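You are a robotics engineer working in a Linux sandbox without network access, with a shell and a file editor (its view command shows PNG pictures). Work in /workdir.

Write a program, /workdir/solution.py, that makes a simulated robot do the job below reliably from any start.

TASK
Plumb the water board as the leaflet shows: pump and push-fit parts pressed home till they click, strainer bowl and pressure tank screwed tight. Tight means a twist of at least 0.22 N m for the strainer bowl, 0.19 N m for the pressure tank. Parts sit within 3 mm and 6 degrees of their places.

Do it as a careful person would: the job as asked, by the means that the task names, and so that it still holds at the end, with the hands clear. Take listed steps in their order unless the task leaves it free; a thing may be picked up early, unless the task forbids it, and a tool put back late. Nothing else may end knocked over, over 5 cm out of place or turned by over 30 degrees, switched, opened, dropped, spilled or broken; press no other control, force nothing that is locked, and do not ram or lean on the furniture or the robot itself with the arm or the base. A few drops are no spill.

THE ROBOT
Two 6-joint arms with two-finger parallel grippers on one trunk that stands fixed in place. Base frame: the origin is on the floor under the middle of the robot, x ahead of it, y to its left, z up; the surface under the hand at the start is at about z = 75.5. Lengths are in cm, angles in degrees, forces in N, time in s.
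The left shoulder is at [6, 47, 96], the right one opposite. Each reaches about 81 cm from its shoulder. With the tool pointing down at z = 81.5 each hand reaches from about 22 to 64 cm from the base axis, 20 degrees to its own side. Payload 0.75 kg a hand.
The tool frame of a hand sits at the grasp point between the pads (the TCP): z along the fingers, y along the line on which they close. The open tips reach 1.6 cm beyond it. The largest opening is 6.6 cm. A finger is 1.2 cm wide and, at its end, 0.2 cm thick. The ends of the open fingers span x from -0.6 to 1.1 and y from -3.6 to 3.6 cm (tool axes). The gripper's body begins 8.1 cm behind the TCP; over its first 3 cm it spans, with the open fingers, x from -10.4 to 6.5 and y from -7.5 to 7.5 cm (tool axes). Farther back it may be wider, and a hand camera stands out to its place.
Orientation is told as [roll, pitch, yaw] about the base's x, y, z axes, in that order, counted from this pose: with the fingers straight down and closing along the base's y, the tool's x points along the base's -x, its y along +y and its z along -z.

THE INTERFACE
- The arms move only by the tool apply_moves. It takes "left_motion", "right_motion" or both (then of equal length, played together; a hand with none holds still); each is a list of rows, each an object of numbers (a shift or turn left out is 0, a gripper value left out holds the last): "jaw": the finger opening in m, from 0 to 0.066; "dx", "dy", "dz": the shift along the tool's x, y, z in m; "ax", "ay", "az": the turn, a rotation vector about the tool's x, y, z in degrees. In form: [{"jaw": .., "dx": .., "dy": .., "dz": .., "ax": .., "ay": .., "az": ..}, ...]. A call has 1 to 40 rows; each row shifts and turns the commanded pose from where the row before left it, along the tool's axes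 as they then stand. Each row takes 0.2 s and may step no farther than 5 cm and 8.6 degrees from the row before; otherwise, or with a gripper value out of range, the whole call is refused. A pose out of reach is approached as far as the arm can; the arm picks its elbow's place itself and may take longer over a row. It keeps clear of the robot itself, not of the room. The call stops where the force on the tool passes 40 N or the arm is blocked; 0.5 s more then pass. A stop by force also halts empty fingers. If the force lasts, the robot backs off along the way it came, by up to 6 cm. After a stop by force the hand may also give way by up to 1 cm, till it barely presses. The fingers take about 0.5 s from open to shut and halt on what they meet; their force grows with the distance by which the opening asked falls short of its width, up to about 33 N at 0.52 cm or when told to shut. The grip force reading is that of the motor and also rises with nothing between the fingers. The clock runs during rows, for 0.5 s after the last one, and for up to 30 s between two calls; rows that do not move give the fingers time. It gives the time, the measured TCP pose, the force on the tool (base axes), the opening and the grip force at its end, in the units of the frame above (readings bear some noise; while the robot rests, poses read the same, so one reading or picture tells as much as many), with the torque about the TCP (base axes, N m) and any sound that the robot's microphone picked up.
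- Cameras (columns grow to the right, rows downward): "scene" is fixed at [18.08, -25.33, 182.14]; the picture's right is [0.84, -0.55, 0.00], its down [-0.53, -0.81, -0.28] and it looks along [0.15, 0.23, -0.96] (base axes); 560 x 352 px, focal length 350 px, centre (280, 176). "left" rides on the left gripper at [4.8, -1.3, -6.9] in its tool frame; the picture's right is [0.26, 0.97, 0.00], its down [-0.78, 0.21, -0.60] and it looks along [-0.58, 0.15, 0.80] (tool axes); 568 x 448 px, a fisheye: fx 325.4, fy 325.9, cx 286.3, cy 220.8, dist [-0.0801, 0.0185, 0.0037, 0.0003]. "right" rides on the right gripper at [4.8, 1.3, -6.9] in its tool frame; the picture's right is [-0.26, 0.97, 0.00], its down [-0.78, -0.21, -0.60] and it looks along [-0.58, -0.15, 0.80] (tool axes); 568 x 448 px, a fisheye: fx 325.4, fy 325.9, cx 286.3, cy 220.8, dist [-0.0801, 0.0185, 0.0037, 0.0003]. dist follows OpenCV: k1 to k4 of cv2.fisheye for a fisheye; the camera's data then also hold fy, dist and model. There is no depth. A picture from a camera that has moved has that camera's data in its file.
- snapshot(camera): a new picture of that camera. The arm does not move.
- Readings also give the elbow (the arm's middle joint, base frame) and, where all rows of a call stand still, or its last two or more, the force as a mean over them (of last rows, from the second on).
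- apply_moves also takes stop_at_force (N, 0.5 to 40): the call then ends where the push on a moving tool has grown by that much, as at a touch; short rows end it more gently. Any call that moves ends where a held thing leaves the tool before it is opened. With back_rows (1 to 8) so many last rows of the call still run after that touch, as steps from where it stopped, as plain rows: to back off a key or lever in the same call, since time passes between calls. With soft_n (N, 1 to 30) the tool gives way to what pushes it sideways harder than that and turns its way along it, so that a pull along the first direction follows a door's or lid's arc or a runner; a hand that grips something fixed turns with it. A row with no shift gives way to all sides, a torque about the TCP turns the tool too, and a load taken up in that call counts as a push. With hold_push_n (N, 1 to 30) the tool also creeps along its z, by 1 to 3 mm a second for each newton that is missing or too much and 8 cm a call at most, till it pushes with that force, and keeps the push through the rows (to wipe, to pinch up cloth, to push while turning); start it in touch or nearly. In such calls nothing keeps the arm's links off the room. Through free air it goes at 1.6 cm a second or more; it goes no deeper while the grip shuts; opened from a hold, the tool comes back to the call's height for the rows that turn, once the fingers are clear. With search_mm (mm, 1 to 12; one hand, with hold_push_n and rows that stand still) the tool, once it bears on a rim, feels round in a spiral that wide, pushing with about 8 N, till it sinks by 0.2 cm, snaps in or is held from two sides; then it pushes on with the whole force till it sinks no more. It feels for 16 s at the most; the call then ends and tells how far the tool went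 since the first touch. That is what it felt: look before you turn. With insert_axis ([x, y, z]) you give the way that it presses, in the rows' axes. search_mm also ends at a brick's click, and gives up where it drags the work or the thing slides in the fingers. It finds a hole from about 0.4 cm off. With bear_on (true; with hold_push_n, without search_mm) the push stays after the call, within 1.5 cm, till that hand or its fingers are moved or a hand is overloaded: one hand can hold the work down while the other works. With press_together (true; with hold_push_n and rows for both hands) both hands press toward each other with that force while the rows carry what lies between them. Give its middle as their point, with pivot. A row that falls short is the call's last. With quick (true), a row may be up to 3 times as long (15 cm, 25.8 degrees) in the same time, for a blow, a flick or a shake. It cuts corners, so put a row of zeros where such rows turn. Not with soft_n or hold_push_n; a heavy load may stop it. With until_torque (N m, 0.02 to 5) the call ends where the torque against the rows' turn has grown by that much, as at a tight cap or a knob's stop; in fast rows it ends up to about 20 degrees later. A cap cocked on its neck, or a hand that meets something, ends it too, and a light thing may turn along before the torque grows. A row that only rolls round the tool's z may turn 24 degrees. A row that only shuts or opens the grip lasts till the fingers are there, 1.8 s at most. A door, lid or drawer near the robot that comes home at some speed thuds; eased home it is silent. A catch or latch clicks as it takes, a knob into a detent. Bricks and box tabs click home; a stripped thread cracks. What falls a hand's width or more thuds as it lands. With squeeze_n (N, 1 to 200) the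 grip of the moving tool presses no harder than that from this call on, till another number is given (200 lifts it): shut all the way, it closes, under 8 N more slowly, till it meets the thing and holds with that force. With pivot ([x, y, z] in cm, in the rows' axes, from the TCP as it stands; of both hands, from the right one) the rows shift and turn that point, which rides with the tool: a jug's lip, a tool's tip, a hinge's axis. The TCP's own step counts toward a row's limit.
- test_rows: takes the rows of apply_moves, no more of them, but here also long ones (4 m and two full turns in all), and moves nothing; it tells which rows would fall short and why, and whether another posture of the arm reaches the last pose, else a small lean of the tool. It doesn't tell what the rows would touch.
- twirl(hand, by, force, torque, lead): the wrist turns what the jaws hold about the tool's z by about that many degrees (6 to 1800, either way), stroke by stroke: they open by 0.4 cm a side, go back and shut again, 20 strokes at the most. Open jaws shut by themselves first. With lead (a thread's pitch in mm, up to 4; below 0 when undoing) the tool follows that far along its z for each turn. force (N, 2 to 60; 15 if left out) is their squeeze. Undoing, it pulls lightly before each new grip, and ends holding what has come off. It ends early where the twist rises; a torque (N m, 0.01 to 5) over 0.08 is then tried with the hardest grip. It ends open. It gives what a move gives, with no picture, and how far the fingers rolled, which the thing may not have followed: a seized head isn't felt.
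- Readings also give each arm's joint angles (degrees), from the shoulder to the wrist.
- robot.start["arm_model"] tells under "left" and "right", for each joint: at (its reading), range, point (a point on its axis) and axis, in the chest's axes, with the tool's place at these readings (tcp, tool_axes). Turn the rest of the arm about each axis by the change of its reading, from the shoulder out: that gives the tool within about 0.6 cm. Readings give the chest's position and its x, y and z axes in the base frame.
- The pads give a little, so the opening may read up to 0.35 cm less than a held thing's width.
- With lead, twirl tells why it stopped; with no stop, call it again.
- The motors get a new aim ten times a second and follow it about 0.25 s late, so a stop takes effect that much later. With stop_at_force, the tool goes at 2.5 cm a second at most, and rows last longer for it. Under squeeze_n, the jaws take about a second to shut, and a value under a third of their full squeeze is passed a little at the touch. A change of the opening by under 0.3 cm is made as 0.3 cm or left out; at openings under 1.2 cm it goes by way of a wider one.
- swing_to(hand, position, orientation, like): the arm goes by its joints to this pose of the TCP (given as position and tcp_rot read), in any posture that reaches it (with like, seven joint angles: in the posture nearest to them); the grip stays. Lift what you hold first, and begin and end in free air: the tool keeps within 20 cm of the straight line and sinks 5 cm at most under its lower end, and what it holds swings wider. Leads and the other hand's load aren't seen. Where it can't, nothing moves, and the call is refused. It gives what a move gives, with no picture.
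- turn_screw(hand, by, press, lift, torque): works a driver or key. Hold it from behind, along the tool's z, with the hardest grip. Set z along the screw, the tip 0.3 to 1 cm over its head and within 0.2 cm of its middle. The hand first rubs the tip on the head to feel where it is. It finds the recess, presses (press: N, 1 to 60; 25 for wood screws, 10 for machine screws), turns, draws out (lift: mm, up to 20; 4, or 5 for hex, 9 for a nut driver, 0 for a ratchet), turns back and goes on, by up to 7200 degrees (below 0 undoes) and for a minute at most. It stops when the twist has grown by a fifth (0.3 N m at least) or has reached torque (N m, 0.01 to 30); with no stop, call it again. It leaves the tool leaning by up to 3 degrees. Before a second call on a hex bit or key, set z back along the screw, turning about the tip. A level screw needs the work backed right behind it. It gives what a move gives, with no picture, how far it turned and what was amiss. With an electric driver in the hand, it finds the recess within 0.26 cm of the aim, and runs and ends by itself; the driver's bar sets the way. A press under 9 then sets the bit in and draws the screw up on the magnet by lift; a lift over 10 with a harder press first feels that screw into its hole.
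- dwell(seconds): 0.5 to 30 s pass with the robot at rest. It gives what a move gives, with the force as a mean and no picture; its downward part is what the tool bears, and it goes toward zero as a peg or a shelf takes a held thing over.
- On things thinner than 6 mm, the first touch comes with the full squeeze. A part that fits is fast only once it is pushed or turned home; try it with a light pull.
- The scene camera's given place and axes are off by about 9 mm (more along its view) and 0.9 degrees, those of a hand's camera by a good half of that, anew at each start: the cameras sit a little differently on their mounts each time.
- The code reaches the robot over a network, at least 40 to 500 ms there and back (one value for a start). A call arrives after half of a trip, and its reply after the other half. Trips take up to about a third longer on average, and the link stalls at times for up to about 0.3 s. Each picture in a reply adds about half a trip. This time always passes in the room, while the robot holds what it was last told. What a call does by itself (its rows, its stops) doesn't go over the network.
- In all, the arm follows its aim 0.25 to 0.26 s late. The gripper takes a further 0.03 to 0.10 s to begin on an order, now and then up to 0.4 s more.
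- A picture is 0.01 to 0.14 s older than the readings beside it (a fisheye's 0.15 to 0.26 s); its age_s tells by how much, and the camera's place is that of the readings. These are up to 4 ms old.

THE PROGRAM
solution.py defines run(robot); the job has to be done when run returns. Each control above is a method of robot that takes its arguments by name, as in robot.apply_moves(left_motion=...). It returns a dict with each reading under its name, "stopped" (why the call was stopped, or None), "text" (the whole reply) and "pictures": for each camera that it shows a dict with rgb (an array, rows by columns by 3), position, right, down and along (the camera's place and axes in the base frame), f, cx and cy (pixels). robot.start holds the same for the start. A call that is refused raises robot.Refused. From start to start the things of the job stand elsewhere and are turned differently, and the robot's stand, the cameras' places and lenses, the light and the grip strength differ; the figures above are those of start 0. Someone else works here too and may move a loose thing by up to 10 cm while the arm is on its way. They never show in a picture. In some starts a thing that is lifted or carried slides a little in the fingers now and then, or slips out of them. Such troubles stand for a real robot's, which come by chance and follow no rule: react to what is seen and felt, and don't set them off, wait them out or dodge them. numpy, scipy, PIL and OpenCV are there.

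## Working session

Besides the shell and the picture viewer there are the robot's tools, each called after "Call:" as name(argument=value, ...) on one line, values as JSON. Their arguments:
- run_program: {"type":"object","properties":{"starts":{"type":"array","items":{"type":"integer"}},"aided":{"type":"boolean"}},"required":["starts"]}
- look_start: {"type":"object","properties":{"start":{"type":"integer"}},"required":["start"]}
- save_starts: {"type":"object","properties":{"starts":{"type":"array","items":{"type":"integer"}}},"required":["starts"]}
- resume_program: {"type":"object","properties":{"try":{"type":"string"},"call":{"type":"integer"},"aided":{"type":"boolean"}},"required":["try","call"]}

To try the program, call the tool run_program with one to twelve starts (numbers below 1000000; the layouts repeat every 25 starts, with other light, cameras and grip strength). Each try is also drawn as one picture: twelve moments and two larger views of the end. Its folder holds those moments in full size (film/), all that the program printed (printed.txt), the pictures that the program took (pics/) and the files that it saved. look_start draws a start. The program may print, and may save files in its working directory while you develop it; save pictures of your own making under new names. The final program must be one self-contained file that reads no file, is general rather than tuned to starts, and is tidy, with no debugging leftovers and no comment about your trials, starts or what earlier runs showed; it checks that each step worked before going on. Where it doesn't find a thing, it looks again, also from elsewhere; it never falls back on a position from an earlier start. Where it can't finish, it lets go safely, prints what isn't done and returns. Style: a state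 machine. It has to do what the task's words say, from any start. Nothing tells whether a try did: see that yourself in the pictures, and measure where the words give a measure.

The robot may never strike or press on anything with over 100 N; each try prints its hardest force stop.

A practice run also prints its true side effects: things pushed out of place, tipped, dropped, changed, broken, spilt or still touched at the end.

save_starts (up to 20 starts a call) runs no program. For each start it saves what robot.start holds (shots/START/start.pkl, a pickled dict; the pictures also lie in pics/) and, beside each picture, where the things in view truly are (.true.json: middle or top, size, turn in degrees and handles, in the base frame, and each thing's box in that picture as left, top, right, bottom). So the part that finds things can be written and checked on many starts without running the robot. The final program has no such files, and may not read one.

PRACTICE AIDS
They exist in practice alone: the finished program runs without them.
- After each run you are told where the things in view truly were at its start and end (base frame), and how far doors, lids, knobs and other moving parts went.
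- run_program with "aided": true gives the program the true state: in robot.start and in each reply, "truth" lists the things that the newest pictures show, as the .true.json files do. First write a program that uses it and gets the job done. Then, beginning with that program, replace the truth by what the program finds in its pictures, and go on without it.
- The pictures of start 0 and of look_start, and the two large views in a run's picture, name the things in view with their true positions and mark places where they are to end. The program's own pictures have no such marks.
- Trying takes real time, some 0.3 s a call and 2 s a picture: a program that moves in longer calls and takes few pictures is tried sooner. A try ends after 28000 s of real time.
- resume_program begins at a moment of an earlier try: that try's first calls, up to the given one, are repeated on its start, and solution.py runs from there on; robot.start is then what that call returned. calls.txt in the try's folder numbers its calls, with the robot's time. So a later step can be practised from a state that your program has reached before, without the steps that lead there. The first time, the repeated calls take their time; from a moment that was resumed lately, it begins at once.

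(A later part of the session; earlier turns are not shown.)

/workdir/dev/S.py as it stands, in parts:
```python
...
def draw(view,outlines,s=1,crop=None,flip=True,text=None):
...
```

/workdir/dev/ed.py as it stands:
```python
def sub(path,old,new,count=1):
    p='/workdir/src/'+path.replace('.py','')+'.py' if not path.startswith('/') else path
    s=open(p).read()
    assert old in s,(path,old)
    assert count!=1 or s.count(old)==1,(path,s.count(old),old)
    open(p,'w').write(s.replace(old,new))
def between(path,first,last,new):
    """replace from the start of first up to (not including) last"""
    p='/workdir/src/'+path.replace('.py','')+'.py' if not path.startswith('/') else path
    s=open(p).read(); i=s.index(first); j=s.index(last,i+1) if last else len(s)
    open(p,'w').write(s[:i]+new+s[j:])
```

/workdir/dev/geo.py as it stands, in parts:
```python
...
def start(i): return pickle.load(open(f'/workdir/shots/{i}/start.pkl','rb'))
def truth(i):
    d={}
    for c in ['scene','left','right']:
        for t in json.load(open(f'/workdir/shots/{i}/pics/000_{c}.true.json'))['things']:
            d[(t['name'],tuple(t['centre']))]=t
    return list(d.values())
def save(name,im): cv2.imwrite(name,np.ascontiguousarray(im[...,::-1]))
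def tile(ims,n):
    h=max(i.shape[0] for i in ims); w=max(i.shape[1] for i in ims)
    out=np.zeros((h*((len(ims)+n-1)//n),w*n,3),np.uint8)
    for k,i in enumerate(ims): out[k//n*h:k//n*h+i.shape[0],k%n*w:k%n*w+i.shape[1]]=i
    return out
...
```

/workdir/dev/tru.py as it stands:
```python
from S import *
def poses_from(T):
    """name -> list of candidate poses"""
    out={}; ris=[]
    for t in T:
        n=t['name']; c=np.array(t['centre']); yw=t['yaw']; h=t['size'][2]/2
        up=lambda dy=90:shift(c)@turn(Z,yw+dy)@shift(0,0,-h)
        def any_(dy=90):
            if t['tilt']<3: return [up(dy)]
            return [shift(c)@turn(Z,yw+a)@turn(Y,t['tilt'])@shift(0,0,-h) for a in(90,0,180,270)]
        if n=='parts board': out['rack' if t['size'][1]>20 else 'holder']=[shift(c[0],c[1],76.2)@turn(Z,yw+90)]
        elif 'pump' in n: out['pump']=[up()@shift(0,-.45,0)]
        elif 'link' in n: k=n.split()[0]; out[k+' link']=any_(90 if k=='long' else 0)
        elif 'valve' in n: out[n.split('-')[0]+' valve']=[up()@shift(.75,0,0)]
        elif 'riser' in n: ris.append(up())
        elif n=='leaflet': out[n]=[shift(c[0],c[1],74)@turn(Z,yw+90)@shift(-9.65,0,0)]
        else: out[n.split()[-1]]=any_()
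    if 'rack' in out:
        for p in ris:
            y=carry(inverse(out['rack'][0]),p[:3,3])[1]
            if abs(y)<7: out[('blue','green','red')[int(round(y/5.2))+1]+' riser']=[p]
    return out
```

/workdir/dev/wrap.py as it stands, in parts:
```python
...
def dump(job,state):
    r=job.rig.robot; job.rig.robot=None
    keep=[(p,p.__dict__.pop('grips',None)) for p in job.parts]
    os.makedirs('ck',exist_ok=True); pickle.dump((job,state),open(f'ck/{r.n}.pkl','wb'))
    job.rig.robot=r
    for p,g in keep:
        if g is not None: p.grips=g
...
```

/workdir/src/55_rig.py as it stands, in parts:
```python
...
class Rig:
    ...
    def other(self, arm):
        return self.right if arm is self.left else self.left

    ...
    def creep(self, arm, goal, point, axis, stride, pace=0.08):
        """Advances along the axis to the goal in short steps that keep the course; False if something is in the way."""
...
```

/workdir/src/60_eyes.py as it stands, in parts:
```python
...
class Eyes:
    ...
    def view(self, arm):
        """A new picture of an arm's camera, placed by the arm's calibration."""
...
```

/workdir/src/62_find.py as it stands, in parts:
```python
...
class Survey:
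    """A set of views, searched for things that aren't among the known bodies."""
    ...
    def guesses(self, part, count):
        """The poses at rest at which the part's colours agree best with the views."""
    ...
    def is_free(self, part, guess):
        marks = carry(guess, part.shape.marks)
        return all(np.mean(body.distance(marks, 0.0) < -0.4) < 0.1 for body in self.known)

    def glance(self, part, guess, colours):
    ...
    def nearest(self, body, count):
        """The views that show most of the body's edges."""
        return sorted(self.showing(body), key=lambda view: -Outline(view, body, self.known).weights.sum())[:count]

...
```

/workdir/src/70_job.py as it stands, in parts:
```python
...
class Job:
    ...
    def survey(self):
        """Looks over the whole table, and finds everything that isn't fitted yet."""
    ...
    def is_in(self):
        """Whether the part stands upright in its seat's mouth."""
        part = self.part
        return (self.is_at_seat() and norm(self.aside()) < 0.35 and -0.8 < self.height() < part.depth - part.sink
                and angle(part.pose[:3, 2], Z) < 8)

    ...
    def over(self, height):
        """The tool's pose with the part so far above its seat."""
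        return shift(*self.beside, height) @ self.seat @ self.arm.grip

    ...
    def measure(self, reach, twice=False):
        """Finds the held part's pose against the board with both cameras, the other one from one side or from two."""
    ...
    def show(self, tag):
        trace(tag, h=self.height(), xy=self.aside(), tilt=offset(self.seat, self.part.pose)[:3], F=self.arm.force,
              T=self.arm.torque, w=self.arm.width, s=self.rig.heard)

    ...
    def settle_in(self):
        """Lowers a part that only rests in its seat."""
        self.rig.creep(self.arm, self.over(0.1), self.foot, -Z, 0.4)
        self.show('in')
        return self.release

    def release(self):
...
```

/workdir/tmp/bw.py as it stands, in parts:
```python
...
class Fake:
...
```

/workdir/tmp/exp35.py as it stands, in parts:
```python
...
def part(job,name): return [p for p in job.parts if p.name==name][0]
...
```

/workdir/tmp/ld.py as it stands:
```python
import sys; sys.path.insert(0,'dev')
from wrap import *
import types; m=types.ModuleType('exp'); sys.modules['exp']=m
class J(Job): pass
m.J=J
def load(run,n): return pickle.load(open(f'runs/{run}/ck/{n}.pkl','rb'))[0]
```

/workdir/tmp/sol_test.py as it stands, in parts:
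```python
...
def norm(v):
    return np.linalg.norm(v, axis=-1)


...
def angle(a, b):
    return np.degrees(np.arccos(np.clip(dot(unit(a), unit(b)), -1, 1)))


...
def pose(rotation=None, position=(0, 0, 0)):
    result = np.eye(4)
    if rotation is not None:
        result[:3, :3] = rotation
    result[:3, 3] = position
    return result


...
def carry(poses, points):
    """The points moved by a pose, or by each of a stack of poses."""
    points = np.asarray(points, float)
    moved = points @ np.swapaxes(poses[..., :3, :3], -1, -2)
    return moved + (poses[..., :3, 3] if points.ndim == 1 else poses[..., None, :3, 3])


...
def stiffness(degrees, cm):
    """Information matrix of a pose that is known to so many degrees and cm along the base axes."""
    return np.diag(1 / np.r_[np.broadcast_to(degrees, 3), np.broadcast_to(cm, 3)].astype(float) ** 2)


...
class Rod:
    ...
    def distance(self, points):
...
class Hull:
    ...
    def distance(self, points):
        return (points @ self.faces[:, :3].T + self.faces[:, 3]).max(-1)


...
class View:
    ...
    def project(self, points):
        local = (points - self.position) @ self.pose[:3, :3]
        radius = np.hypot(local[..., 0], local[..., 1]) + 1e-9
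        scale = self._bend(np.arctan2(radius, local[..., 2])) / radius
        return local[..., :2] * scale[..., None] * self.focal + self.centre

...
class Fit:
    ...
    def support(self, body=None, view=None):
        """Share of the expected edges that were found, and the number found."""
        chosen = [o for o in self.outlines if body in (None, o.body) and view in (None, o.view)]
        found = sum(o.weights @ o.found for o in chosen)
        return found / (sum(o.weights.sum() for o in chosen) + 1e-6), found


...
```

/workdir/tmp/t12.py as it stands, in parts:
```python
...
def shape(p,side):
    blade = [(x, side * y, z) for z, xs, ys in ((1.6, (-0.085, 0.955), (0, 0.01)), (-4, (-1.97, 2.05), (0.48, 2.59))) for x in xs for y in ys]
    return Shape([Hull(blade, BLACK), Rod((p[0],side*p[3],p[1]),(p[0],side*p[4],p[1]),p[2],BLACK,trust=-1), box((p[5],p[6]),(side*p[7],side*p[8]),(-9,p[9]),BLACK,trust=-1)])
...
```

Call:
resume_program(try="043_start210", call=148, aided=true)

```text
start 210: the program ran to its end; ended at 223 s after 2 calls; force stops 0; side effects: water screen is still touched; picture: runs/044_start210/film.png
truly, at the start (base frame, cm): sealing ring middle [43.5, 41.2, 77.2], turned -92.0 degrees; strainer screen middle [76.9, 31.7, 76.0], turned 59.0 degrees; water pump middle [34.8, -31.5, 77.2], turned -77.0 degrees; strainer bowl middle [36.6, 44.9, 78.6], turned -92.0 degrees; long link pipe middle [37.7, -12.8, 76.6], turned 130.0 degrees; short link pipe middle [65.5, -32.2, 76.8], turned -38.0 degrees; pressure tank middle [64.0, -14.5, 77.2], turned -43.0 degrees; pressure gauge middle [65.8, 26.8, 76.4], turned -23.0 degrees; blanking stop middle [31.7, 27.8, 74.9], turned -18.0 degrees; riser pipe middle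 [51.3, 35.3, 77.5], turned -92.0 degrees; riser pipe middle [51.6, 45.7, 77.5], turned -92.0 degrees; riser pipe middle [51.5, 40.5, 77.5], turned -92.0 degrees; blue-handled stop valve middle [58.8, 40.3, 79.0], turned -92.0 degrees; red-handled stop valve middle [58.7, 35.1, 79.0], turned -92.0 degrees; green-handled stop valve middle [59.0, 45.5, 79.0], turned -92.0 degrees; parts board middle [48.0, 40.6, 75.9], turned -92.0 degrees
truly, at the end (base frame, cm): sealing ring middle [41.0, 21.0, 78.0], turned -111.0 degrees; strainer screen middle [40.9, 20.9, 80.8], turned 152.0 degrees; water pump middle [43.5, 1.7, 78.7], turned -90.0 degrees; strainer bowl middle [36.6, 44.9, 78.6], turned -92.0 degrees; long link pipe middle [37.7, -12.8, 76.6], turned 130.0 degrees; short link pipe middle [65.5, -32.2, 76.8], turned -38.0 degrees; pressure tank middle [64.0, -14.5, 77.2], turned -43.0 degrees; pressure gauge middle [65.8, 26.8, 76.4], turned -23.0 degrees; blanking stop middle [31.7, 27.8, 74.9], turned -18.0 degrees; riser pipe middle [51.3, 35.3, 77.5], turned -92.0 degrees; riser pipe middle [51.6, 45.7, 77.5], turned -92.0 degrees; riser pipe middle [51.5, 40.5, 77.5], turned -92.0 degrees; blue-handled stop valve middle [58.8, 40.3, 79.0], turned -92.0 degrees; red-handled stop valve middle [58.7, 35.1, 79.0], turned -92.0 degrees; green-handled stop valve middle [59.0, 45.5, 79.0], turned -92.0 degrees; parts board middle [48.0, 40.6, 75.9], turned -92.0 degrees
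{'left_position': [40.19, 21.3, 81.58], 'left_tcp_rot': [4.9, -52.6, 61.6], 'left_contact_force': [-0.7, -0.8, 10.5], 'left_ft_torque': [0.3, -0.11, 0.07], 'left_width': 2.34, 'left_gripper_force': 9.1, 'left_joint angles': [55.1, 46.4, 0.0, 82.2, -42.0, 87.7, 135.2], 'left_elbow': [20.8, 25.8, 112.4]}
[{'name': 'strainer screen', 'centre': [40.9, 20.9, 80.8], 'size': [2.4, 2.4, 4.0], 'yaw': 152.0, 'tilt': 12, 'foot_top_z': [78.6, 83.0]}]
[{'name': 'strainer screen', 'centre': [40.9, 20.9, 80.8], 'size': [2.4, 2.4, 4.0], 'yaw': 152.0, 'tilt': 12, 'foot_top_z': [78.6, 83.0]}]
```

```bash
cd /workdir && ls runs/044_start210/pics | tail; python3 - <<'E'
import sys,cv2,glob
sys.path.insert(0,'dev'); from geo import tile
fs=sorted(glob.glob('runs/044_start210/pics/*.png'))[-2:]
ims=[cv2.resize(cv2.imread(f)[:300,130:430],None,fx=2.2,fy=2.2,interpolation=cv2.INTER_CUBIC) for f in fs]
cv2.imwrite('tmp/a.png',tile(ims,2))
E
```

```text
175_left.json
175_left.png
176_right.json
176_right.png
```

View /workdir/tmp/a.png

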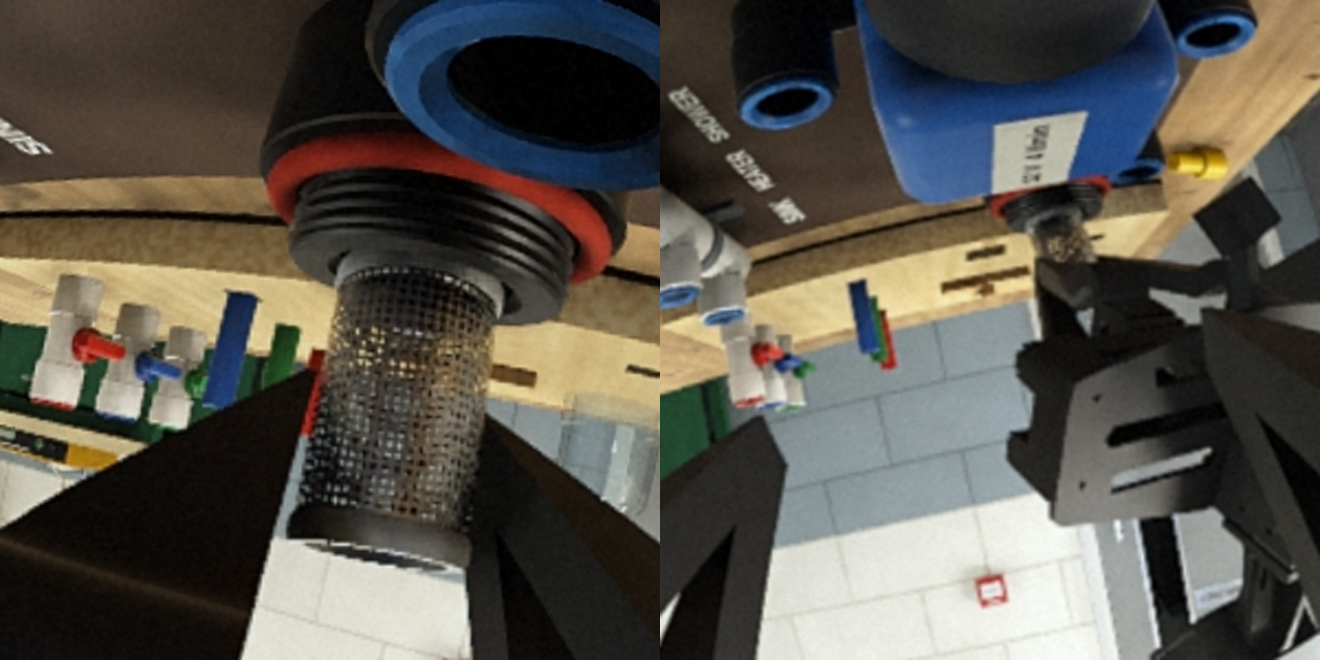

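```bash
cd /workdir && cat dev/wrap.py dev/S.py; cat tmp/t1.py; cat tmp/w.py
```

```text
"""dev wrapper: logging, pictures, checkpoints"""
import S
from S import *
from tru import poses_from
class Rec:
    def __init__(s,robot,n=0):
        s._r=robot; s.start=robot.start; s.Refused=robot.Refused; s.n=n; s.last=robot.start; s.truth=None; s.f=open('moves.txt','w'); s.g=open('aims.txt','w')
    def __getattr__(s,name):
        def f(**kw):
            r=getattr(s._r,name)(**kw); s.n+=1
            if name!='snapshot': s.last=r
            if r.get('truth'): s.truth=r['truth']
            if name=='apply_moves' and JOB[0] is not None:
                h='left' if 'left_motion' in kw else 'right'; a=getattr(JOB[0].rig,h)
                s.g.write(json.dumps([s.n,h,len(kw[h+'_motion']),a.aim.round(3).tolist(),r[h+'_joint angles'],r[h+'_position'],a.load.name if a.load else '',a.aim_known,sys._getframe(2).f_code.co_name,sys._getframe(3).f_code.co_name,sys._getframe(4).f_code.co_name,bool(r['stopped'])])+'\n'); s.g.flush()
            if name=='apply_moves':
                h='left' if 'left_motion' in kw else 'right'
                s.f.write(f"{s.n} {h} {len(kw.get(h+'_motion',[]))} t{r['time']} {r[h+'_position']} F{r[h+'_contact_force']} T{r[h+'_ft_torque']} w{r[h+'_width']} g{r[h+'_gripper_force']} {r['stopped']} "+str({k:v for k,v in r.items() if not k.startswith(('left_','right_','chest')) and k not in('text','time','pictures','stopped','truth')})+'\n'); s.f.flush()
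            return r
        return f
LOG=[None]; JOB=[None]; NP=[0]
def fmt(v):
    if isinstance(v,(float,np.floating)): return f'{v:.2f}'
    if isinstance(v,np.ndarray): return '['+' '.join(f'{x:.2f}' for x in v.ravel())+']'
    return str(v)
def trace(*words,**k):
    job=JOB[0]; fit=k.pop('fit',None)
    if fit is not None:
        sh,c=fit.support(); k=dict(share=sh,n=int(c),**k); NP[0]+=1; k['pic']=NP[0]
        if words[0]=='spot' and job.rig.robot.truth: k['err']=versus(job,fit.things[0])
        vs=list(dict.fromkeys(o.view for o in fit.outlines))
        if vs: os.makedirs('fits',exist_ok=True); cv2.imwrite(f'fits/{NP[0]:03d}.jpg',tile([draw(v,fit.outlines,1.5,text=f'{NP[0]} {v.arm.side} {words[0]} {fit.support(view=v)[0]:.2f}') for v in vs],len(vs))[...,::-1].copy())
    LOG[0].write(f'{job.rig.robot.n:4d} '+' '.join(map(fmt,words))+' '+' '.join(f'{a}={fmt(b)}' for a,b in k.items())+'\n'); LOG[0].flush()
S.trace=trace
def dump(job,state):
    r=job.rig.robot; job.rig.robot=None
    keep=[(p,p.__dict__.pop('grips',None)) for p in job.parts]
    os.makedirs('ck',exist_ok=True); pickle.dump((job,state),open(f'ck/{r.n}.pkl','wb'))
    job.rig.robot=r
    for p,g in keep:
        if g is not None: p.grips=g
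def refresh(job,parts):
    old={p.name:p for p in job.parts}; job.parts=[old[q.name] for q in parts]
    for p,q in zip(job.parts,parts):
        for a,v in q.__dict__.items():
            if a not in('pose','fitted','leans','entered','setbacks','turned','bar') or not hasattr(p,a): setattr(p,a,v)
    job.__dict__.setdefault('beside',np.zeros(2)); job.__dict__.setdefault('last_seen',None)
    for a in job.rig.arms: a.__dict__.setdefault('tried',[])
    for p in job.parts:
        if 'threaded' in p.__dict__: p.entered=p.__dict__.pop('threaded')
    for b in job.rig.bodies: b.shape.__dict__.setdefault('clear',False)
    job.stands=tuple(b for b in job.rig.bodies if b.name in('rack','holder'))
def begin(robot,cls,ck=None):
    LOG[0]=open('log.txt','w')
    if ck is None: job=cls(Rec(robot)); state='survey'
    else:
        run,n=ck; job,state=pickle.load(open(f'/workdir/runs/{run}/ck/{n}.pkl','rb')); job.__class__=cls; job.rig.robot=Rec(robot,n)
        refresh(job,make_parts())
        job.board.shape=board_shape(); job.__dict__.setdefault('trouble',None)
    JOB[0]=job
    return job,state
def snap(job):
    for p in job.parts:
        if p.pose is None or p.leans: continue
        low=carry(p.pose,p.shape.edges(p.shape.middle+1000*Y)[0])[:,2].min()
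        levels=np.array([74,76.2,77.0,74.5,74.4,75.2] if abs(p.pose[2,2])>.9 and ('link' in p.name or 'riser' in p.name or p.name in('ring','tank')) else [74,76.2])
        if p.name=='ring': levels=np.array([77.0])
        p.pose=shift(0,0,levels[np.abs(levels-low).argmin()]-low)@p.pose
def start_no(): return int(os.getcwd().split('start')[-1])
def quick(robot,cls):
    """skips the survey if an earlier run of this start has one"""
    import glob
    for f in sorted(glob.glob(f'/workdir/runs/*_start{start_no()}/ck/42.pkl'))[::-1]:
        run=f.split('/')[3]
        if int(run[:3])<33 or not os.path.exists(f) or os.path.samefile(f'/workdir/runs/{run}','.'): continue
        job,state=begin(robot,cls,(run,42)); job.rig.robot.n=0
        for arm in job.rig.arms:
            arm.read(robot.start); arm.aim,arm.aim_known=arm.joints+arm.lag(arm.joints),False
        job.rig.robot.n=1000; snap(job); job.rig.bodies[1].shape=wall_shape()
        return job,'choose'
    return begin(robot,cls)
def enter(job,state):
    dump(job,state.__name__); trace('==',state.__name__,job.part and job.part.name,t=float(job.rig.robot.last['time']),cpu=time.process_time(),real=time.strftime('%H:%M:%S'))
def truth_of(job,name):
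    return [(t['centre'],t['tilt'],t['yaw']) for t in job.rig.robot.truth or [] if name in t['name']]
def versus(job,part):
    out=[]
    for t in job.rig.robot.truth or []:
        if part.name.split()[-1] in t['name']:
            c=carry(part.pose,{'pump':(0,.45,0)}.get(part.name,(-.75*('valve' in part.name),0,0))+t['size'][2]/2*Z)
            out.append((norm(c-t['centre']),fmt(c-t['centre'])+f" tilt {angle(part.pose[:3,2],Z):.1f}/{t['tilt']}"))
    return min(out)[1] if out else '-'
import os; os.environ['OPENBLAS_NUM_THREADS']='1'
import glob as _g
for _f in sorted(_g.glob('/workdir/src/*.py')): exec(compile(open(_f).read(),_f,'exec'))
import pickle,json,time,sys
from geo import save,tile,start,truth,calls
np.set_printoptions(precision=2,suppress=True,linewidth=200)
def draw(view,outlines,s=1,crop=None,flip=True,text=None):
    im=cv2.resize(view.rgb,None,fx=s,fy=s,interpolation=cv2.INTER_CUBIC)
    for o in outlines:
        if o.view is not view: continue
        f=getattr(o,'found',np.ones(len(o)))
        for p,k in zip(view.project(o.points()),f):
            cv2.circle(im,tuple(int(v) for v in ((p+.5)*s-.5)*16),16 if s>1.5 else 8,(0,255,0) if k>.5 else (255,0,255),-1,cv2.LINE_AA,4)
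    if crop is not None:
        c,r=crop; c=np.clip(c,r,view.size-r); im=im[int((c[1]-r)*s):int((c[1]+r)*s),int((c[0]-r)*s):int((c[0]+r)*s)]
    if flip and view.dist is not None: im=im[::-1,::-1].copy()
    if text is not None: cv2.putText(im,str(text),(4,18),0,.55,(255,255,0),2)
    return im
def render(view,bodies,step=1):
    u,v=np.meshgrid(np.arange(0,view.size[0],step),np.arange(0,view.size[1],step))
    d,c,t,i=cast(bodies+view.hand,view.position,view.rays(np.stack([u,v],-1).reshape(-1,2).astype(float)))
    return c.reshape(u.shape+(3,)).astype(np.uint8)
import sys; sys.path.insert(0,'tmp')
from ld import *
def chain(job,p):
    pl=job.planner; out=[]
    for a in job.rig.arms: a.tried=[]
    for k in range(5):
        t=time.process_time(); arm,g,h=pl.pick_for(p); w=pl.way_on(arm,g,h,Outlook(pl,p)); arm.tried.append(p.pose@g)
        out.append(f"{arm.side[0]}{'FPS'[h.use]}{'*' if h.play<1 else ''}{angle(g[:3,2],-Z):.0f} {w.kind}{w.cost:.0f}"+(f"@{w.place[:2,3].round()}t{angle(w.place[:3,2],Z):.0f}" if w.kind=='lay' else '')+f" ({time.process_time()-t:.0f}s)")
        if w.kind!='lay': break
        p.pose=w.place
    return out,w
if __name__=='__main__':
  for n in map(int,sys.argv[1:]):
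    job=load('041_start17',n); print(chain(job,job.part)[0])
import sys,re,json
# w.py RUN start from to [regex-to-drop]: merged log + moves
run,s,a,b=sys.argv[1],sys.argv[2],int(sys.argv[3]),int(sys.argv[4]); drop=sys.argv[5] if len(sys.argv)>5 else 'anchor|creep|sink'; mv=len(sys.argv)>6
d=f'runs/{run}_start{s}'; out=[]
if mv:
  for l in open(d+'/aims.txt'):
    r=json.loads(l)
    if a<=r[0]<=b: q=r[4][:2]+r[4][3:]; out.append((r[0],0,f"{r[0]} >{r[1][0]} {r[2]} {r[9]}/{r[10]} q{','.join(f'{x:.0f}' for x in q)} a-q {','.join(f'{x-y:.1f}' for x,y in zip(r[3],q))}"+('' if r[7] else ' ?')+(' STOP' if r[-1] else '')))
for l in open(d+'/log.txt'):
    m=re.match(r' *(\d+) (.*)',l)
    if m and a<=int(m[1])<=b and not re.match(drop,m[2]):
        l=l.strip()
        l=re.sub(r'handle=Handle\(middle=(\([^)]*\)).*?diameter=([\d.]{1,4}).*?use=(\d).*?rise=([\d.]{1,3})?[^ ]*',r'h\1 d\2 u\3 r\4',l.replace('np.float64(',''))
        l=re.sub(r' tilt=\[(\S+) (\S+) \S+\]',lambda m:f' t{float(m[1]):.1f},{float(m[2]):.1f}',l)
        l=re.sub(r' F=\[(\S+) (\S+) (\S+)\]',lambda m:' F'+','.join(f'{float(x):.0f}' for x in m.groups()),l)
        l=re.sub(r'T=\[\S+ \S+ (\S+)\]',r'Tz\1',l); l=re.sub(r' s=$','',l)
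        l=re.sub(r'(strain|trim|step|q)=\[([^]]*)\]',lambda m:m[1][:3]+'='+','.join(f'{float(x):.1f}' for x in m[2].split()),l)
        l=re.sub(r'\b0\.(\d)',r'.\1',l); l=re.sub(r' t=\S+ cpu.*|xy=|share=|the |; commanded.*| \(the readings.*','',l)
        out.append((int(m[1]),1,l[:150]))
for o in sorted(out,key=lambda o:o[:2]): print(o[2])
```

```bash
cd /workdir && python3 - <<'E'
import sys; sys.path.insert(0,'dev')
from ed import *
sub('70_job','''        """Lowers a part that only rests in its seat."""
        self.rig.creep(self.arm, self.over(0.1), self.foot, -Z, 0.4)
        self.show('in')
        return self.release
''','''        """Lowers a part that only rests in its seat. One that has tipped on the rim would topple if let go."""
        self.rig.creep(self.arm, self.over(0.1), self.foot, -Z, 0.4)
        self.show('in')
        self.measure(0.6)
        self.show('seen in')
        return self.release if self.is_in() else self.dip
''')
sub('62_find','''        marks = carry(guess, part.shape.marks)
        return all(np.mean(body.distance(marks, 0.0) < -0.4) < 0.1 for body in self.known)
''','''        """Whether no known body takes the space that the part needs at this pose."""
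        marks, core = carry(guess, part.shape.marks), carry(guess, part.shape.middles)
        return all(np.mean(body.distance(marks, 0.0) < -0.4) < 0.1 and np.mean(body.distance(core, 0.0) < -0.3) < 0.25
                   for body in self.known)
''')
E
cat tmp/ld.py; ls tmp/*.py; sed -n 1,40p tmp/tk.py
```

```text
import sys; sys.path.insert(0,'dev')
from wrap import *
import types; m=types.ModuleType('exp'); sys.modules['exp']=m
class J(Job): pass
m.J=J
def load(run,n): return pickle.load(open(f'runs/{run}/ck/{n}.pkl','rb'))[0]
tmp/a1.py
tmp/a2.py
tmp/a3.py
tmp/a4.py
tmp/an.py
tmp/an2.py
tmp/b0.py
tmp/b1.py
tmp/bd.py
tmp/built.py
tmp/bw.py
tmp/bw2.py
tmp/c1.py
tmp/c2.py
tmp/c3.py
tmp/c4.py
tmp/cem.py
tmp/cl.py
tmp/d1.py
tmp/dp.py
tmp/e1.py
tmp/e2.py
tmp/e3.py
tmp/e4.py
tmp/e41.py
tmp/e42.py
tmp/e5.py
tmp/e6.py
tmp/exp35.py
tmp/f.py
tmp/fg.py
tmp/fr.py
tmp/fr2.py
tmp/fr3.py
tmp/g.py
tmp/g1.py
tmp/gm.py
tmp/h1.py
tmp/h2.py
tmp/h3.py
tmp/h4.py
tmp/h5.py
tmp/h6.py
tmp/hb.py
tmp/hx.py
tmp/k0.py
tmp/k1.py
tmp/l1.py
tmp/lay.py
tmp/lay2.py
tmp/ld.py
tmp/lf.py
tmp/near.py
tmp/o.py
tmp/od.py
tmp/p1.py
tmp/p2.py
tmp/p3.py
tmp/pe.py
tmp/ph.py
tmp/ph2.py
tmp/pl.py
tmp/pp.py
tmp/pt.py
tmp/r1.py
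tmp/r2.py
tmp/rp.py
tmp/sh.py
tmp/sl.py
tmp/sol.py
tmp/sol_test.py
tmp/solution_043.py
tmp/st.py
tmp/sv.py
tmp/t1.py
tmp/t10.py
tmp/t11.py
tmp/t12.py
tmp/t2.py
tmp/t3.py
tmp/t4.py
tmp/t5.py
tmp/t6.py
tmp/t7.py
tmp/t9.py
tmp/tab.py
tmp/tk.py
tmp/tk2.py
tmp/top.py
tmp/tq.py
tmp/tr.py
tmp/v.py
tmp/v1.py
tmp/v2.py
tmp/w.py
tmp/w1.py
tmp/x.py
tmp/z.py
import sys; sys.path.insert(0,'tmp')
from bw import *
def pics_of(d):
    pics=sorted(glob.glob(d+'/pics/*.png'),key=lambda f:int(os.path.basename(f).split('_')[0]))
    calls=[int(l.split()[0].strip(':.')) for l in open(d+'/calls.txt') if 'snapshot' in l]
    return dict(zip(calls[::-1],pics[::-1]))
def picks(d,name):
    """yields (ck number, side, [(call, truth error text)])"""
    L=open(d+'/log.txt').read(); off=1000 if int(L.split()[0])>=1000 else 0
    for m in re.finditer(r'(\d+) == pick ([^\n]*?) t=(.*?)\n *\d+ ==',L,re.S):
        if name in m[2] and (t:=re.search(r'take (\w+)',m[3])):
            yield int(m[1]),t[1],[(int(c)-off,e) for c,e in re.findall(r'(\d+) spot .*?err=(\[.*?\]|-)',m[3])]
def replay(d,n,side,calls,P):
    job=load(d[5:],n); fresh(job); arm=getattr(job.rig,side); F=job.rig.robot=Fake(d); out=[]
    arm.width=OPEN if job.part.name in('bowl','pump','tank') else 3
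    for (c,e),reach in zip(calls,(1.4,.5)):
        F.q=[P[c]]; v=job.eyes.view(arm); sh=job.eyes.spot_standing(job.part,v,reach); out.append((sh,v,FITS[-1],job.part.pose.copy()))
    return job,out
if __name__=='__main__':
  name=sys.argv[1]; ims=[]; res=[]
  for d in sorted(glob.glob(f'runs/{sys.argv[2]}_start*'),key=lambda d:int(d.split('start')[-1])):
    P=pics_of(d)
    for n,side,calls in list(picks(d,name))[:int(sys.argv[3]) if len(sys.argv)>3 else 1]:
        job,out=replay(d,n,side,calls,P); print(d.split('start')[-1],n,[(round(o[0],2),o[3][:3,3].round(2).tolist()) for o in out])
        for sh,v,f,_ in out:
            im=draw(v,f.outlines,1.4,crop=(v.project(job.part.middle),88),text=f"{d.split('start')[-1]} {sh:.2f}"); ims.append(im)
  cv2.imwrite('tmp/a.png',tile(ims,6)[...,::-1].copy())
```

```bash
cd /workdir && cat tmp/sv.py; cat tmp/bw.py | head -40; cat dev/tru.py; ls shots | tr '\n' ' '
```

```text
import sys; sys.path.insert(0,'dev')
from S import *
SURVEY=[(44,2,10,0,0),(31,14,0,0,-30),(44,22,30,45,70),(29,33,0,0,0),(29,52,0,0,30),(49,42,0,0,0),(66,33,15,0,0),(64,12,30,-25,-45),(52,0,42,10,0)]
st=start(0); ims=[]; tot=0
xs,ys=np.meshgrid(np.arange(90,20,-.25),np.arange(70,-70,-.25),indexing='ij'); P=np.stack([xs,ys,0*xs+76],-1).reshape(-1,3)
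for side in('left','right'):
  a=Arm(side,st); v=View(st['pictures'][side])
  for x,y,tilt,h,roll in SURVEY:
    t=np.array([x,-a.sign*y,76.]); T=shift(t)@turn(Z,heading(t-a.shoulder)+a.sign*h)@turn(Y,-tilt)@pose(FINGERS_DOWN)@turn(Z,a.sign*roll)@shift(-a.mount[:3,3]-28*SIGHT)
    q=a.solve(T); v.pose=T@a.mount; H=finger_bodies(T,6.6)
    d=cast(H,v.position,unit(P-v.position))[0]; ok=v.shows(v.project(P),15)&np.isinf(d)&(norm(P-v.position)<45)
    print(side,T[:3,3],q,a.slack(q).round(1)); tot=tot+ok
    if side=='right': ims.append(np.repeat(ok.reshape(xs.shape)[...,None],3,2).astype(np.uint8)*200)
im=np.repeat(np.minimum(tot.reshape(xs.shape)*50,255)[...,None],3,2).astype(np.uint8); ims.append(im)
for im in ims: cv2.rectangle(im,((70-62)*4,(90-80)*4),((70+55)*4,(90-28)*4),(255,0,0),1)
save('tmp/m.png',cv2.resize(tile(ims,2),None,fx=.7,fy=.7))
from ld import *
import glob,re
import wrap as W
class Fake:
    truth=None; n=0
    def __init__(s,d): s.d=d; s.q=[]
    def snapshot(s,camera):
        f=s.q.pop(0); assert camera in f,(camera,f)
        c=json.load(open(f[:-3]+'json')); c['rgb']=cv2.imread(f)[...,::-1].copy()
        return {'pictures':{camera:c}}
FITS=[]
def tr(*w,**k):
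    if w[0]=='spot': FITS.append(k['fit'])
S.trace=tr
def fresh(job):
    refresh(job,make_parts())
    job.rig.bodies[1].shape=wall_shape(); job.board.shape=board_shape()
    for b in job.rig.bodies: b.shape.__dict__.setdefault('clear',False)
ims=[]
if __name__=='__main__':
  for s in (12,13,15,16):
    d=f'runs/038_start{s}'; L=open(d+'/log.txt').read()
    n=int(re.search(r'(\d+) == inspect bowl',L)[1]); job=load(d[5:],n); fresh(job); arm=job.arm; p=job.part
    pics=sorted(glob.glob(d+'/pics/*.png'),key=lambda f:int(os.path.basename(f).split('_')[0]))
    num=lambda f:int(os.path.basename(f).split('_')[0])
    F=job.rig.robot=Fake(d); off=[num(f) for f in pics]
    k=[i for i,f in enumerate(pics) if num(f)>=n-1000]
    g0=arm.grip.copy()
    # find the first picture after the lift
    first=int(re.search(r'== inspect bowl.*\n *(\d+) spot',L)[1])
    idx=len(re.findall(r'^ *\d+ (?:anchor)',L[:0]))
    calls=[l for l in open(d+'/calls.txt') if 'snapshot' in l]
    j=[int(l.split()[0].strip(':.')) for l in calls].index(first-1000)
    F.q=pics[len(pics)-len(calls)+j:]
    job.eyes.spot_held(arm,[job.eyes.view(arm)],arm.tool,0.6)
    def rep(tag):
        f=FITS[-1]; vs=list(dict.fromkeys(o.view for o in f.outlines))
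        print(s,tag,'shares',[round(f.support(view=v)[0],2) for v in vs],'grip change',offset(inverse(g0),inverse(arm.grip@inverse(arm.bias))))
        return [draw(v,f.outlines,2,crop=(v.project(p.middle),110)) for v in vs]
    arm.bias=np.eye(4); ims+=rep('lift')
from S import *
def poses_from(T):
    """name -> list of candidate poses"""
    out={}; ris=[]
    for t in T:
        n=t['name']; c=np.array(t['centre']); yw=t['yaw']; h=t['size'][2]/2
        up=lambda dy=90:shift(c)@turn(Z,yw+dy)@shift(0,0,-h)
        def any_(dy=90):
            if t['tilt']<3: return [up(dy)]
            return [shift(c)@turn(Z,yw+a)@turn(Y,t['tilt'])@shift(0,0,-h) for a in(90,0,180,270)]
        if n=='parts board': out['rack' if t['size'][1]>20 else 'holder']=[shift(c[0],c[1],76.2)@turn(Z,yw+90)]
        elif 'pump' in n: out['pump']=[up()@shift(0,-.45,0)]
        elif 'link' in n: k=n.split()[0]; out[k+' link']=any_(90 if k=='long' else 0)
        elif 'valve' in n: out[n.split('-')[0]+' valve']=[up()@shift(.75,0,0)]
        elif 'riser' in n: ris.append(up())
        elif n=='leaflet': out[n]=[shift(c[0],c[1],74)@turn(Z,yw+90)@shift(-9.65,0,0)]
        else: out[n.split()[-1]]=any_()
    if 'rack' in out:
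        for p in ris:
            y=carry(inverse(out['rack'][0]),p[:3,3])[1]
            if abs(y)<7: out[('blue','green','red')[int(round(y/5.2))+1]+' riser']=[p]
    return out
0 1 10 11 12 13 14 15 16 17 18 19 2 20 21 22 23 24 25 26 27 28 29 3 30 31 32 33 34 35 36 37 38 39 4 5 6 7 8 9 
```

Call:
save_starts(starts=[200,201,202,203,204,205,206,207,208,209,210,211])

```text
shots/200: start.pkl, pics/000_scene.true.json, pics/000_right.true.json, pics/000_left.true.json
shots/201: start.pkl, pics/000_scene.true.json, pics/000_right.true.json, pics/000_left.true.json
shots/202: start.pkl, pics/000_scene.true.json, pics/000_right.true.json, pics/000_left.true.json
shots/203: start.pkl, pics/000_scene.true.json, pics/000_right.true.json, pics/000_left.true.json
shots/204: start.pkl, pics/000_scene.true.json, pics/000_right.true.json, pics/000_left.true.json
shots/205: start.pkl, pics/000_scene.true.json, pics/000_right.true.json, pics/000_left.true.json
shots/206: start.pkl, pics/000_scene.true.json, pics/000_right.true.json, pics/000_left.true.json
shots/207: start.pkl, pics/000_scene.true.json, pics/000_right.true.json, pics/000_left.true.json
shots/208: start.pkl, pics/000_scene.true.json, pics/000_right.true.json, pics/000_left.true.json
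shots/209: start.pkl, pics/000_scene.true.json, pics/000_right.true.json, pics/000_left.true.json
shots/210: start.pkl, pics/000_scene.true.json, pics/000_right.true.json, pics/000_left.true.json
shots/211: start.pkl, pics/000_scene.true.json, pics/000_right.true.json, pics/000_left.true.json
```

```bash
cd /workdir && cat dev/geo.py | head -40
```

```text
import numpy as np, cv2, json, pickle
from scipy.spatial.transform import Rotation as Rot
def camR(c): return np.array([c['right'],c['down'],c['along']],float).T
def proj(c,P,R=None,p=None):
    R=camR(c) if R is None else R; p=np.array(c['position']) if p is None else p
    q=(np.asarray(P,float)-p)@R
    if c.get('model')=='fisheye':
        r=np.hypot(q[...,0],q[...,1])+1e-12; th=np.arctan2(r,q[...,2]); k=c['dist']; t2=th*th
        d=th*(1+t2*(k[0]+t2*(k[1]+t2*(k[2]+t2*k[3]))))/r
        return np.stack([c['f']*d*q[...,0]+c['cx'],c['fy']*d*q[...,1]+c['cy']],-1)
    return np.stack([c['f']*q[...,0]/q[...,2]+c['cx'],c['f']*q[...,1]/q[...,2]+c['cy']],-1)
def ortho(c,z,x0,x1,y0,y1,s):
    xs=np.arange(x1,x0,-1/s); ys=np.arange(y1,y0,-1/s)
    P=np.stack(np.broadcast_arrays(xs[:,None],ys[None,:],z),-1)
    uv=proj(c,P).astype(np.float32)
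    return cv2.remap(c['rgb'],uv[...,0],uv[...,1],cv2.INTER_CUBIC)
def start(i): return pickle.load(open(f'/workdir/shots/{i}/start.pkl','rb'))
def truth(i):
    d={}
    for c in ['scene','left','right']:
        for t in json.load(open(f'/workdir/shots/{i}/pics/000_{c}.true.json'))['things']:
            d[(t['name'],tuple(t['centre']))]=t
    return list(d.values())
def save(name,im): cv2.imwrite(name,np.ascontiguousarray(im[...,::-1]))
def tile(ims,n):
    h=max(i.shape[0] for i in ims); w=max(i.shape[1] for i in ims)
    out=np.zeros((h*((len(ims)+n-1)//n),w*n,3),np.uint8)
    for k,i in enumerate(ims): out[k//n*h:k//n*h+i.shape[0],k%n*w:k%n*w+i.shape[1]]=i
    return out
def calls(run):
    out=[]; f=open(f'/workdir/runs/{run}/calls.pkl','rb')
    try:
        while True: out.append(pickle.load(f))
    except Exception: return out
```

```bash
cd /workdir && cat > tmp/us.py <<'E'
"""offline replay of the first survey of an unaided run: us.py RUN start..."""
import sys; sys.path.insert(0,'tmp')
from bw import *
def first_survey(run,s):
    d=f'runs/{run}_start{s}'; F=Fake(d); F.start=start(s); job=Job(F); job.rig.robot=F
    pics=sorted(glob.glob(d+'/pics/*.png'),key=lambda f:int(os.path.basename(f).split('_')[0]))[3:]
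    views=[]; 
    sides=[f.split('_')[-1][:-4] for f in pics]; nr=sides.index('left'); nl=sides[nr:].index('right')
    def look_round():
        for f,side in list(zip(pics,sides))[:nr+min(nl,10)]:
            arm=getattr(job.rig,side); other=job.rig.other(arm)
            if side=='left': other.joints=HOME.copy()
            F.q=[f]; views.append(job.eyes.view(arm))
        return views
    job.look_round=look_round; job.survey(); job.pics=pics[len(views):]
    return job,views
def report(job,s):
    T=truth(s); out=[]
    for p in job.parts:
        ts=[t for t in T if p.name.split()[-1] in t['name'] and (p.name.split()[0] in t['name'] or 'riser' in p.name or ' ' not in p.name)]
        if p.name=='stop': ts=[t for t in ts if 'blank' in t['name']]
        if p.pose is None: out.append(f'{p.name}:NONE'); continue
        if not ts: continue
        e=min(norm(carry(p.pose,{'pump':(0,.45,0)}.get(p.name,(-.75*('valve' in p.name),0,0))+t['size'][2]/2*Z)-t['centre']) for t in ts)
        if e>.45 or p.leans: out.append(f"{p.name}:{e:.1f}{'L' if p.leans else ''} t{angle(p.pose[:3,2],Z):.0f}/{ts[0]['tilt']}")
    return out
if __name__=='__main__':
  for s in map(int,sys.argv[2:]):
    t=time.process_time(); job,views=first_survey(sys.argv[1],s); print(s,len(views),report(job,s),f'{time.process_time()-t:.0f}s',flush=True)
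E
(python3 tmp/us.py 043 200 201 202 203 204 205 > tmp/us1.txt 2>&1 &) ; python3 tmp/us.py 043 206 207 208 209 210 211 > tmp/us2.txt 2>&1; sleep 15; cat tmp/us1.txt tmp/us2.txt
```

```text
200 20 ['pump:0.6 t0/0', 'screen:0.5 t0/0', 'short link:0.6 t0/0', 'long link:0.6 t0/0', 'tank:0.5 t90/90'] 29s
201 20 ['gauge:0.1L t3/0'] 31s
202 20 ['screen:46.5L t7/0', 'bowl:0.5 t0/0'] 37s
203 20 ['pump:0.6 t0/0', 'bowl:0.5 t0/0', 'tank:0.4L t98/98', 'green riser:0.5 t0/0', 'red riser:0.5 t0/0', 'blue riser:4.8 t0/0', 'green valve:0.5 t0/0', 'blue valve:0.5 t0/0'] 31s
204 20 ['pump:0.7 t0/0', 'ring:0.5 t0/0', 'screen:0.7 t0/0', 'bowl:0.5 t0/0', 'short link:0.9 t90/90', 'long link:0.8 t90/90', 'tank:0.7 t0/0', 'stop:0.6 t90/90', 'gauge:0.6L t4/0', 'green riser:0.5 t0/0', 'red riser:0.5 t0/0', 'blue riser:0.5 t0/0', 'green valve:0.6 t0/0', 'red valve:0.6 t0/0', 'blue valve:0.6 t0/0'] 32s
205 20 ['pump:0.7 t0/0', 'short link:0.6 t0/0', 'tank:0.5 t90/90', 'gauge:0.7L t5/0'] 33s
206 20 ['pump:0.5 t0/0', 'ring:0.5 t0/0', 'short link:0.5 t0/0', 'gauge:0.5L t4/0', 'blue riser:0.5 t0/0'] 32s
207 20 ['ring:1.1 t0/0', 'screen:1.0 t0/0', 'bowl:1.0 t0/0', 'short link:0.9 t0/0', 'long link:0.6 t0/0', 'tank:0.9 t90/90', 'stop:1.1 t90/90', 'gauge:1.0L t3/0', 'green riser:1.1 t0/0', 'red riser:1.2 t0/0', 'blue riser:1.1 t0/0', 'green valve:1.1 t0/0', 'red valve:1.2 t0/0', 'blue valve:1.1 t0/0'] 31s
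208 20 ['pump:0.5 t0/0', 'bowl:0.5 t0/0', 'gauge:0.4L t3/0', 'green riser:0.5 t0/0', 'red riser:0.5 t0/0'] 29s
209 20 ['pump:0.7 t0/0', 'ring:0.8 t0/0', 'screen:0.7 t0/0', 'bowl:0.9 t0/0', 'short link:0.7 t0/0', 'long link:0.8 t90/90', 'tank:0.8 t90/90', 'stop:0.8 t90/90', 'gauge:2.1 t60/0', 'green riser:0.7 t0/0', 'red riser:0.7 t0/0', 'blue riser:0.7 t0/0', 'green valve:0.7 t0/0', 'red valve:0.7 t0/0', 'blue valve:0.7 t0/0'] 39s
210 20 ['pump:0.5 t0/0', 'long link:1.5 t0/0', 'tank:0.4L t96/96', 'gauge:0.4L t4/0'] 34s
211 20 ['pump:0.5 t0/0', 'long link:1.5 t0/0'] 33s
```

```bash
cd /workdir && cat > tmp/us2.py <<'E'
import sys; sys.path.insert(0,'tmp')
from us import *
run,s,name=sys.argv[1],int(sys.argv[2]),sys.argv[3]
job,views=first_survey(run,s); p=[p for p in job.parts if p.name==name][0]; print(p.pose[:3,3])
known=[b for b in job.rig.bodies if b is not p and b.pose is not None]; sv=Survey(views,known); ims=[]
t=[t for t in truth(s) if name.split()[-1] in t['name']][0]; print(t['centre'],t['tilt'])
G=sv.guesses(p,4)+[poses_from([t])[name][0]]
for g in G:
    p.pose=g; vs=[copy.copy(v) for v in sv.nearest(p,4)]
    f=Fit(vs,[p],{p:stiffness((5,5,12),(.8,.8,.3))}|dict.fromkeys(vs,CAMERA),known,spreads=(8,4,2.5,1.5)); sh,c=f.support()
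    print(g[:3,3],angle(g[:3,2],Z).round(),'->',p.middle,round(sh,2),round(c),round(sh*c/(c+5),2),sv.is_free(p,p.pose))
    row=[draw(v,f.outlines,3,crop=(v.project(p.middle),40)) for v in vs]; ims+=row+[row[0]*0]*(4-len(row))
save('tmp/a.png',tile(ims,4))
E
python3 tmp/us2.py 043 202 screen
```

```text
[79.16  5.8  74.69]
[35.5, 21.0, 76.0] 0
[78.   8.2 74. ] 0.0 -> [78.35  8.37 75.78] 0.63 29 0.54 False
[78.   5.4 74. ] 0.0 -> [79.4   5.75 76.71] 0.69 20 0.55 False
[77. 12. 74.] 0.0 -> [78.12 11.54 76.01] 0.27 17 0.21 False
[75.2  7.8 74. ] 0.0 -> [74.51  8.03 76.15] 0.25 23 0.21 True
[35.5 21.  74. ] 0.0 -> [35.24 21.16 76.04] 0.9 124 0.87 True
```

```bash
cd /workdir && cat > tmp/us3.py <<'E'
import sys; sys.path.insert(0,'tmp')
from us import *
# cache surveys
os.makedirs('tmp/sv',exist_ok=True)
for s in map(int,sys.argv[2:]):
    job,views=first_survey(sys.argv[1],s); job.rig.robot=None; del job.look_round
    for v in views: v.blurred={}
    for p in job.parts: p.__dict__.pop('grips',None)
    pickle.dump((job,views),open(f'tmp/sv/{s}.pkl','wb'))
E
(python3 tmp/us3.py 043 200 201 202 203 204 205 &) ; python3 tmp/us3.py 043 206 207 208 209 210 211; sleep 10; ls tmp/sv; ls -d runs/04[12]_start* | wc -l
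```

```text
200.pkl
201.pkl
202.pkl
203.pkl
204.pkl
205.pkl
206.pkl
207.pkl
208.pkl
209.pkl
210.pkl
211.pkl
24
```

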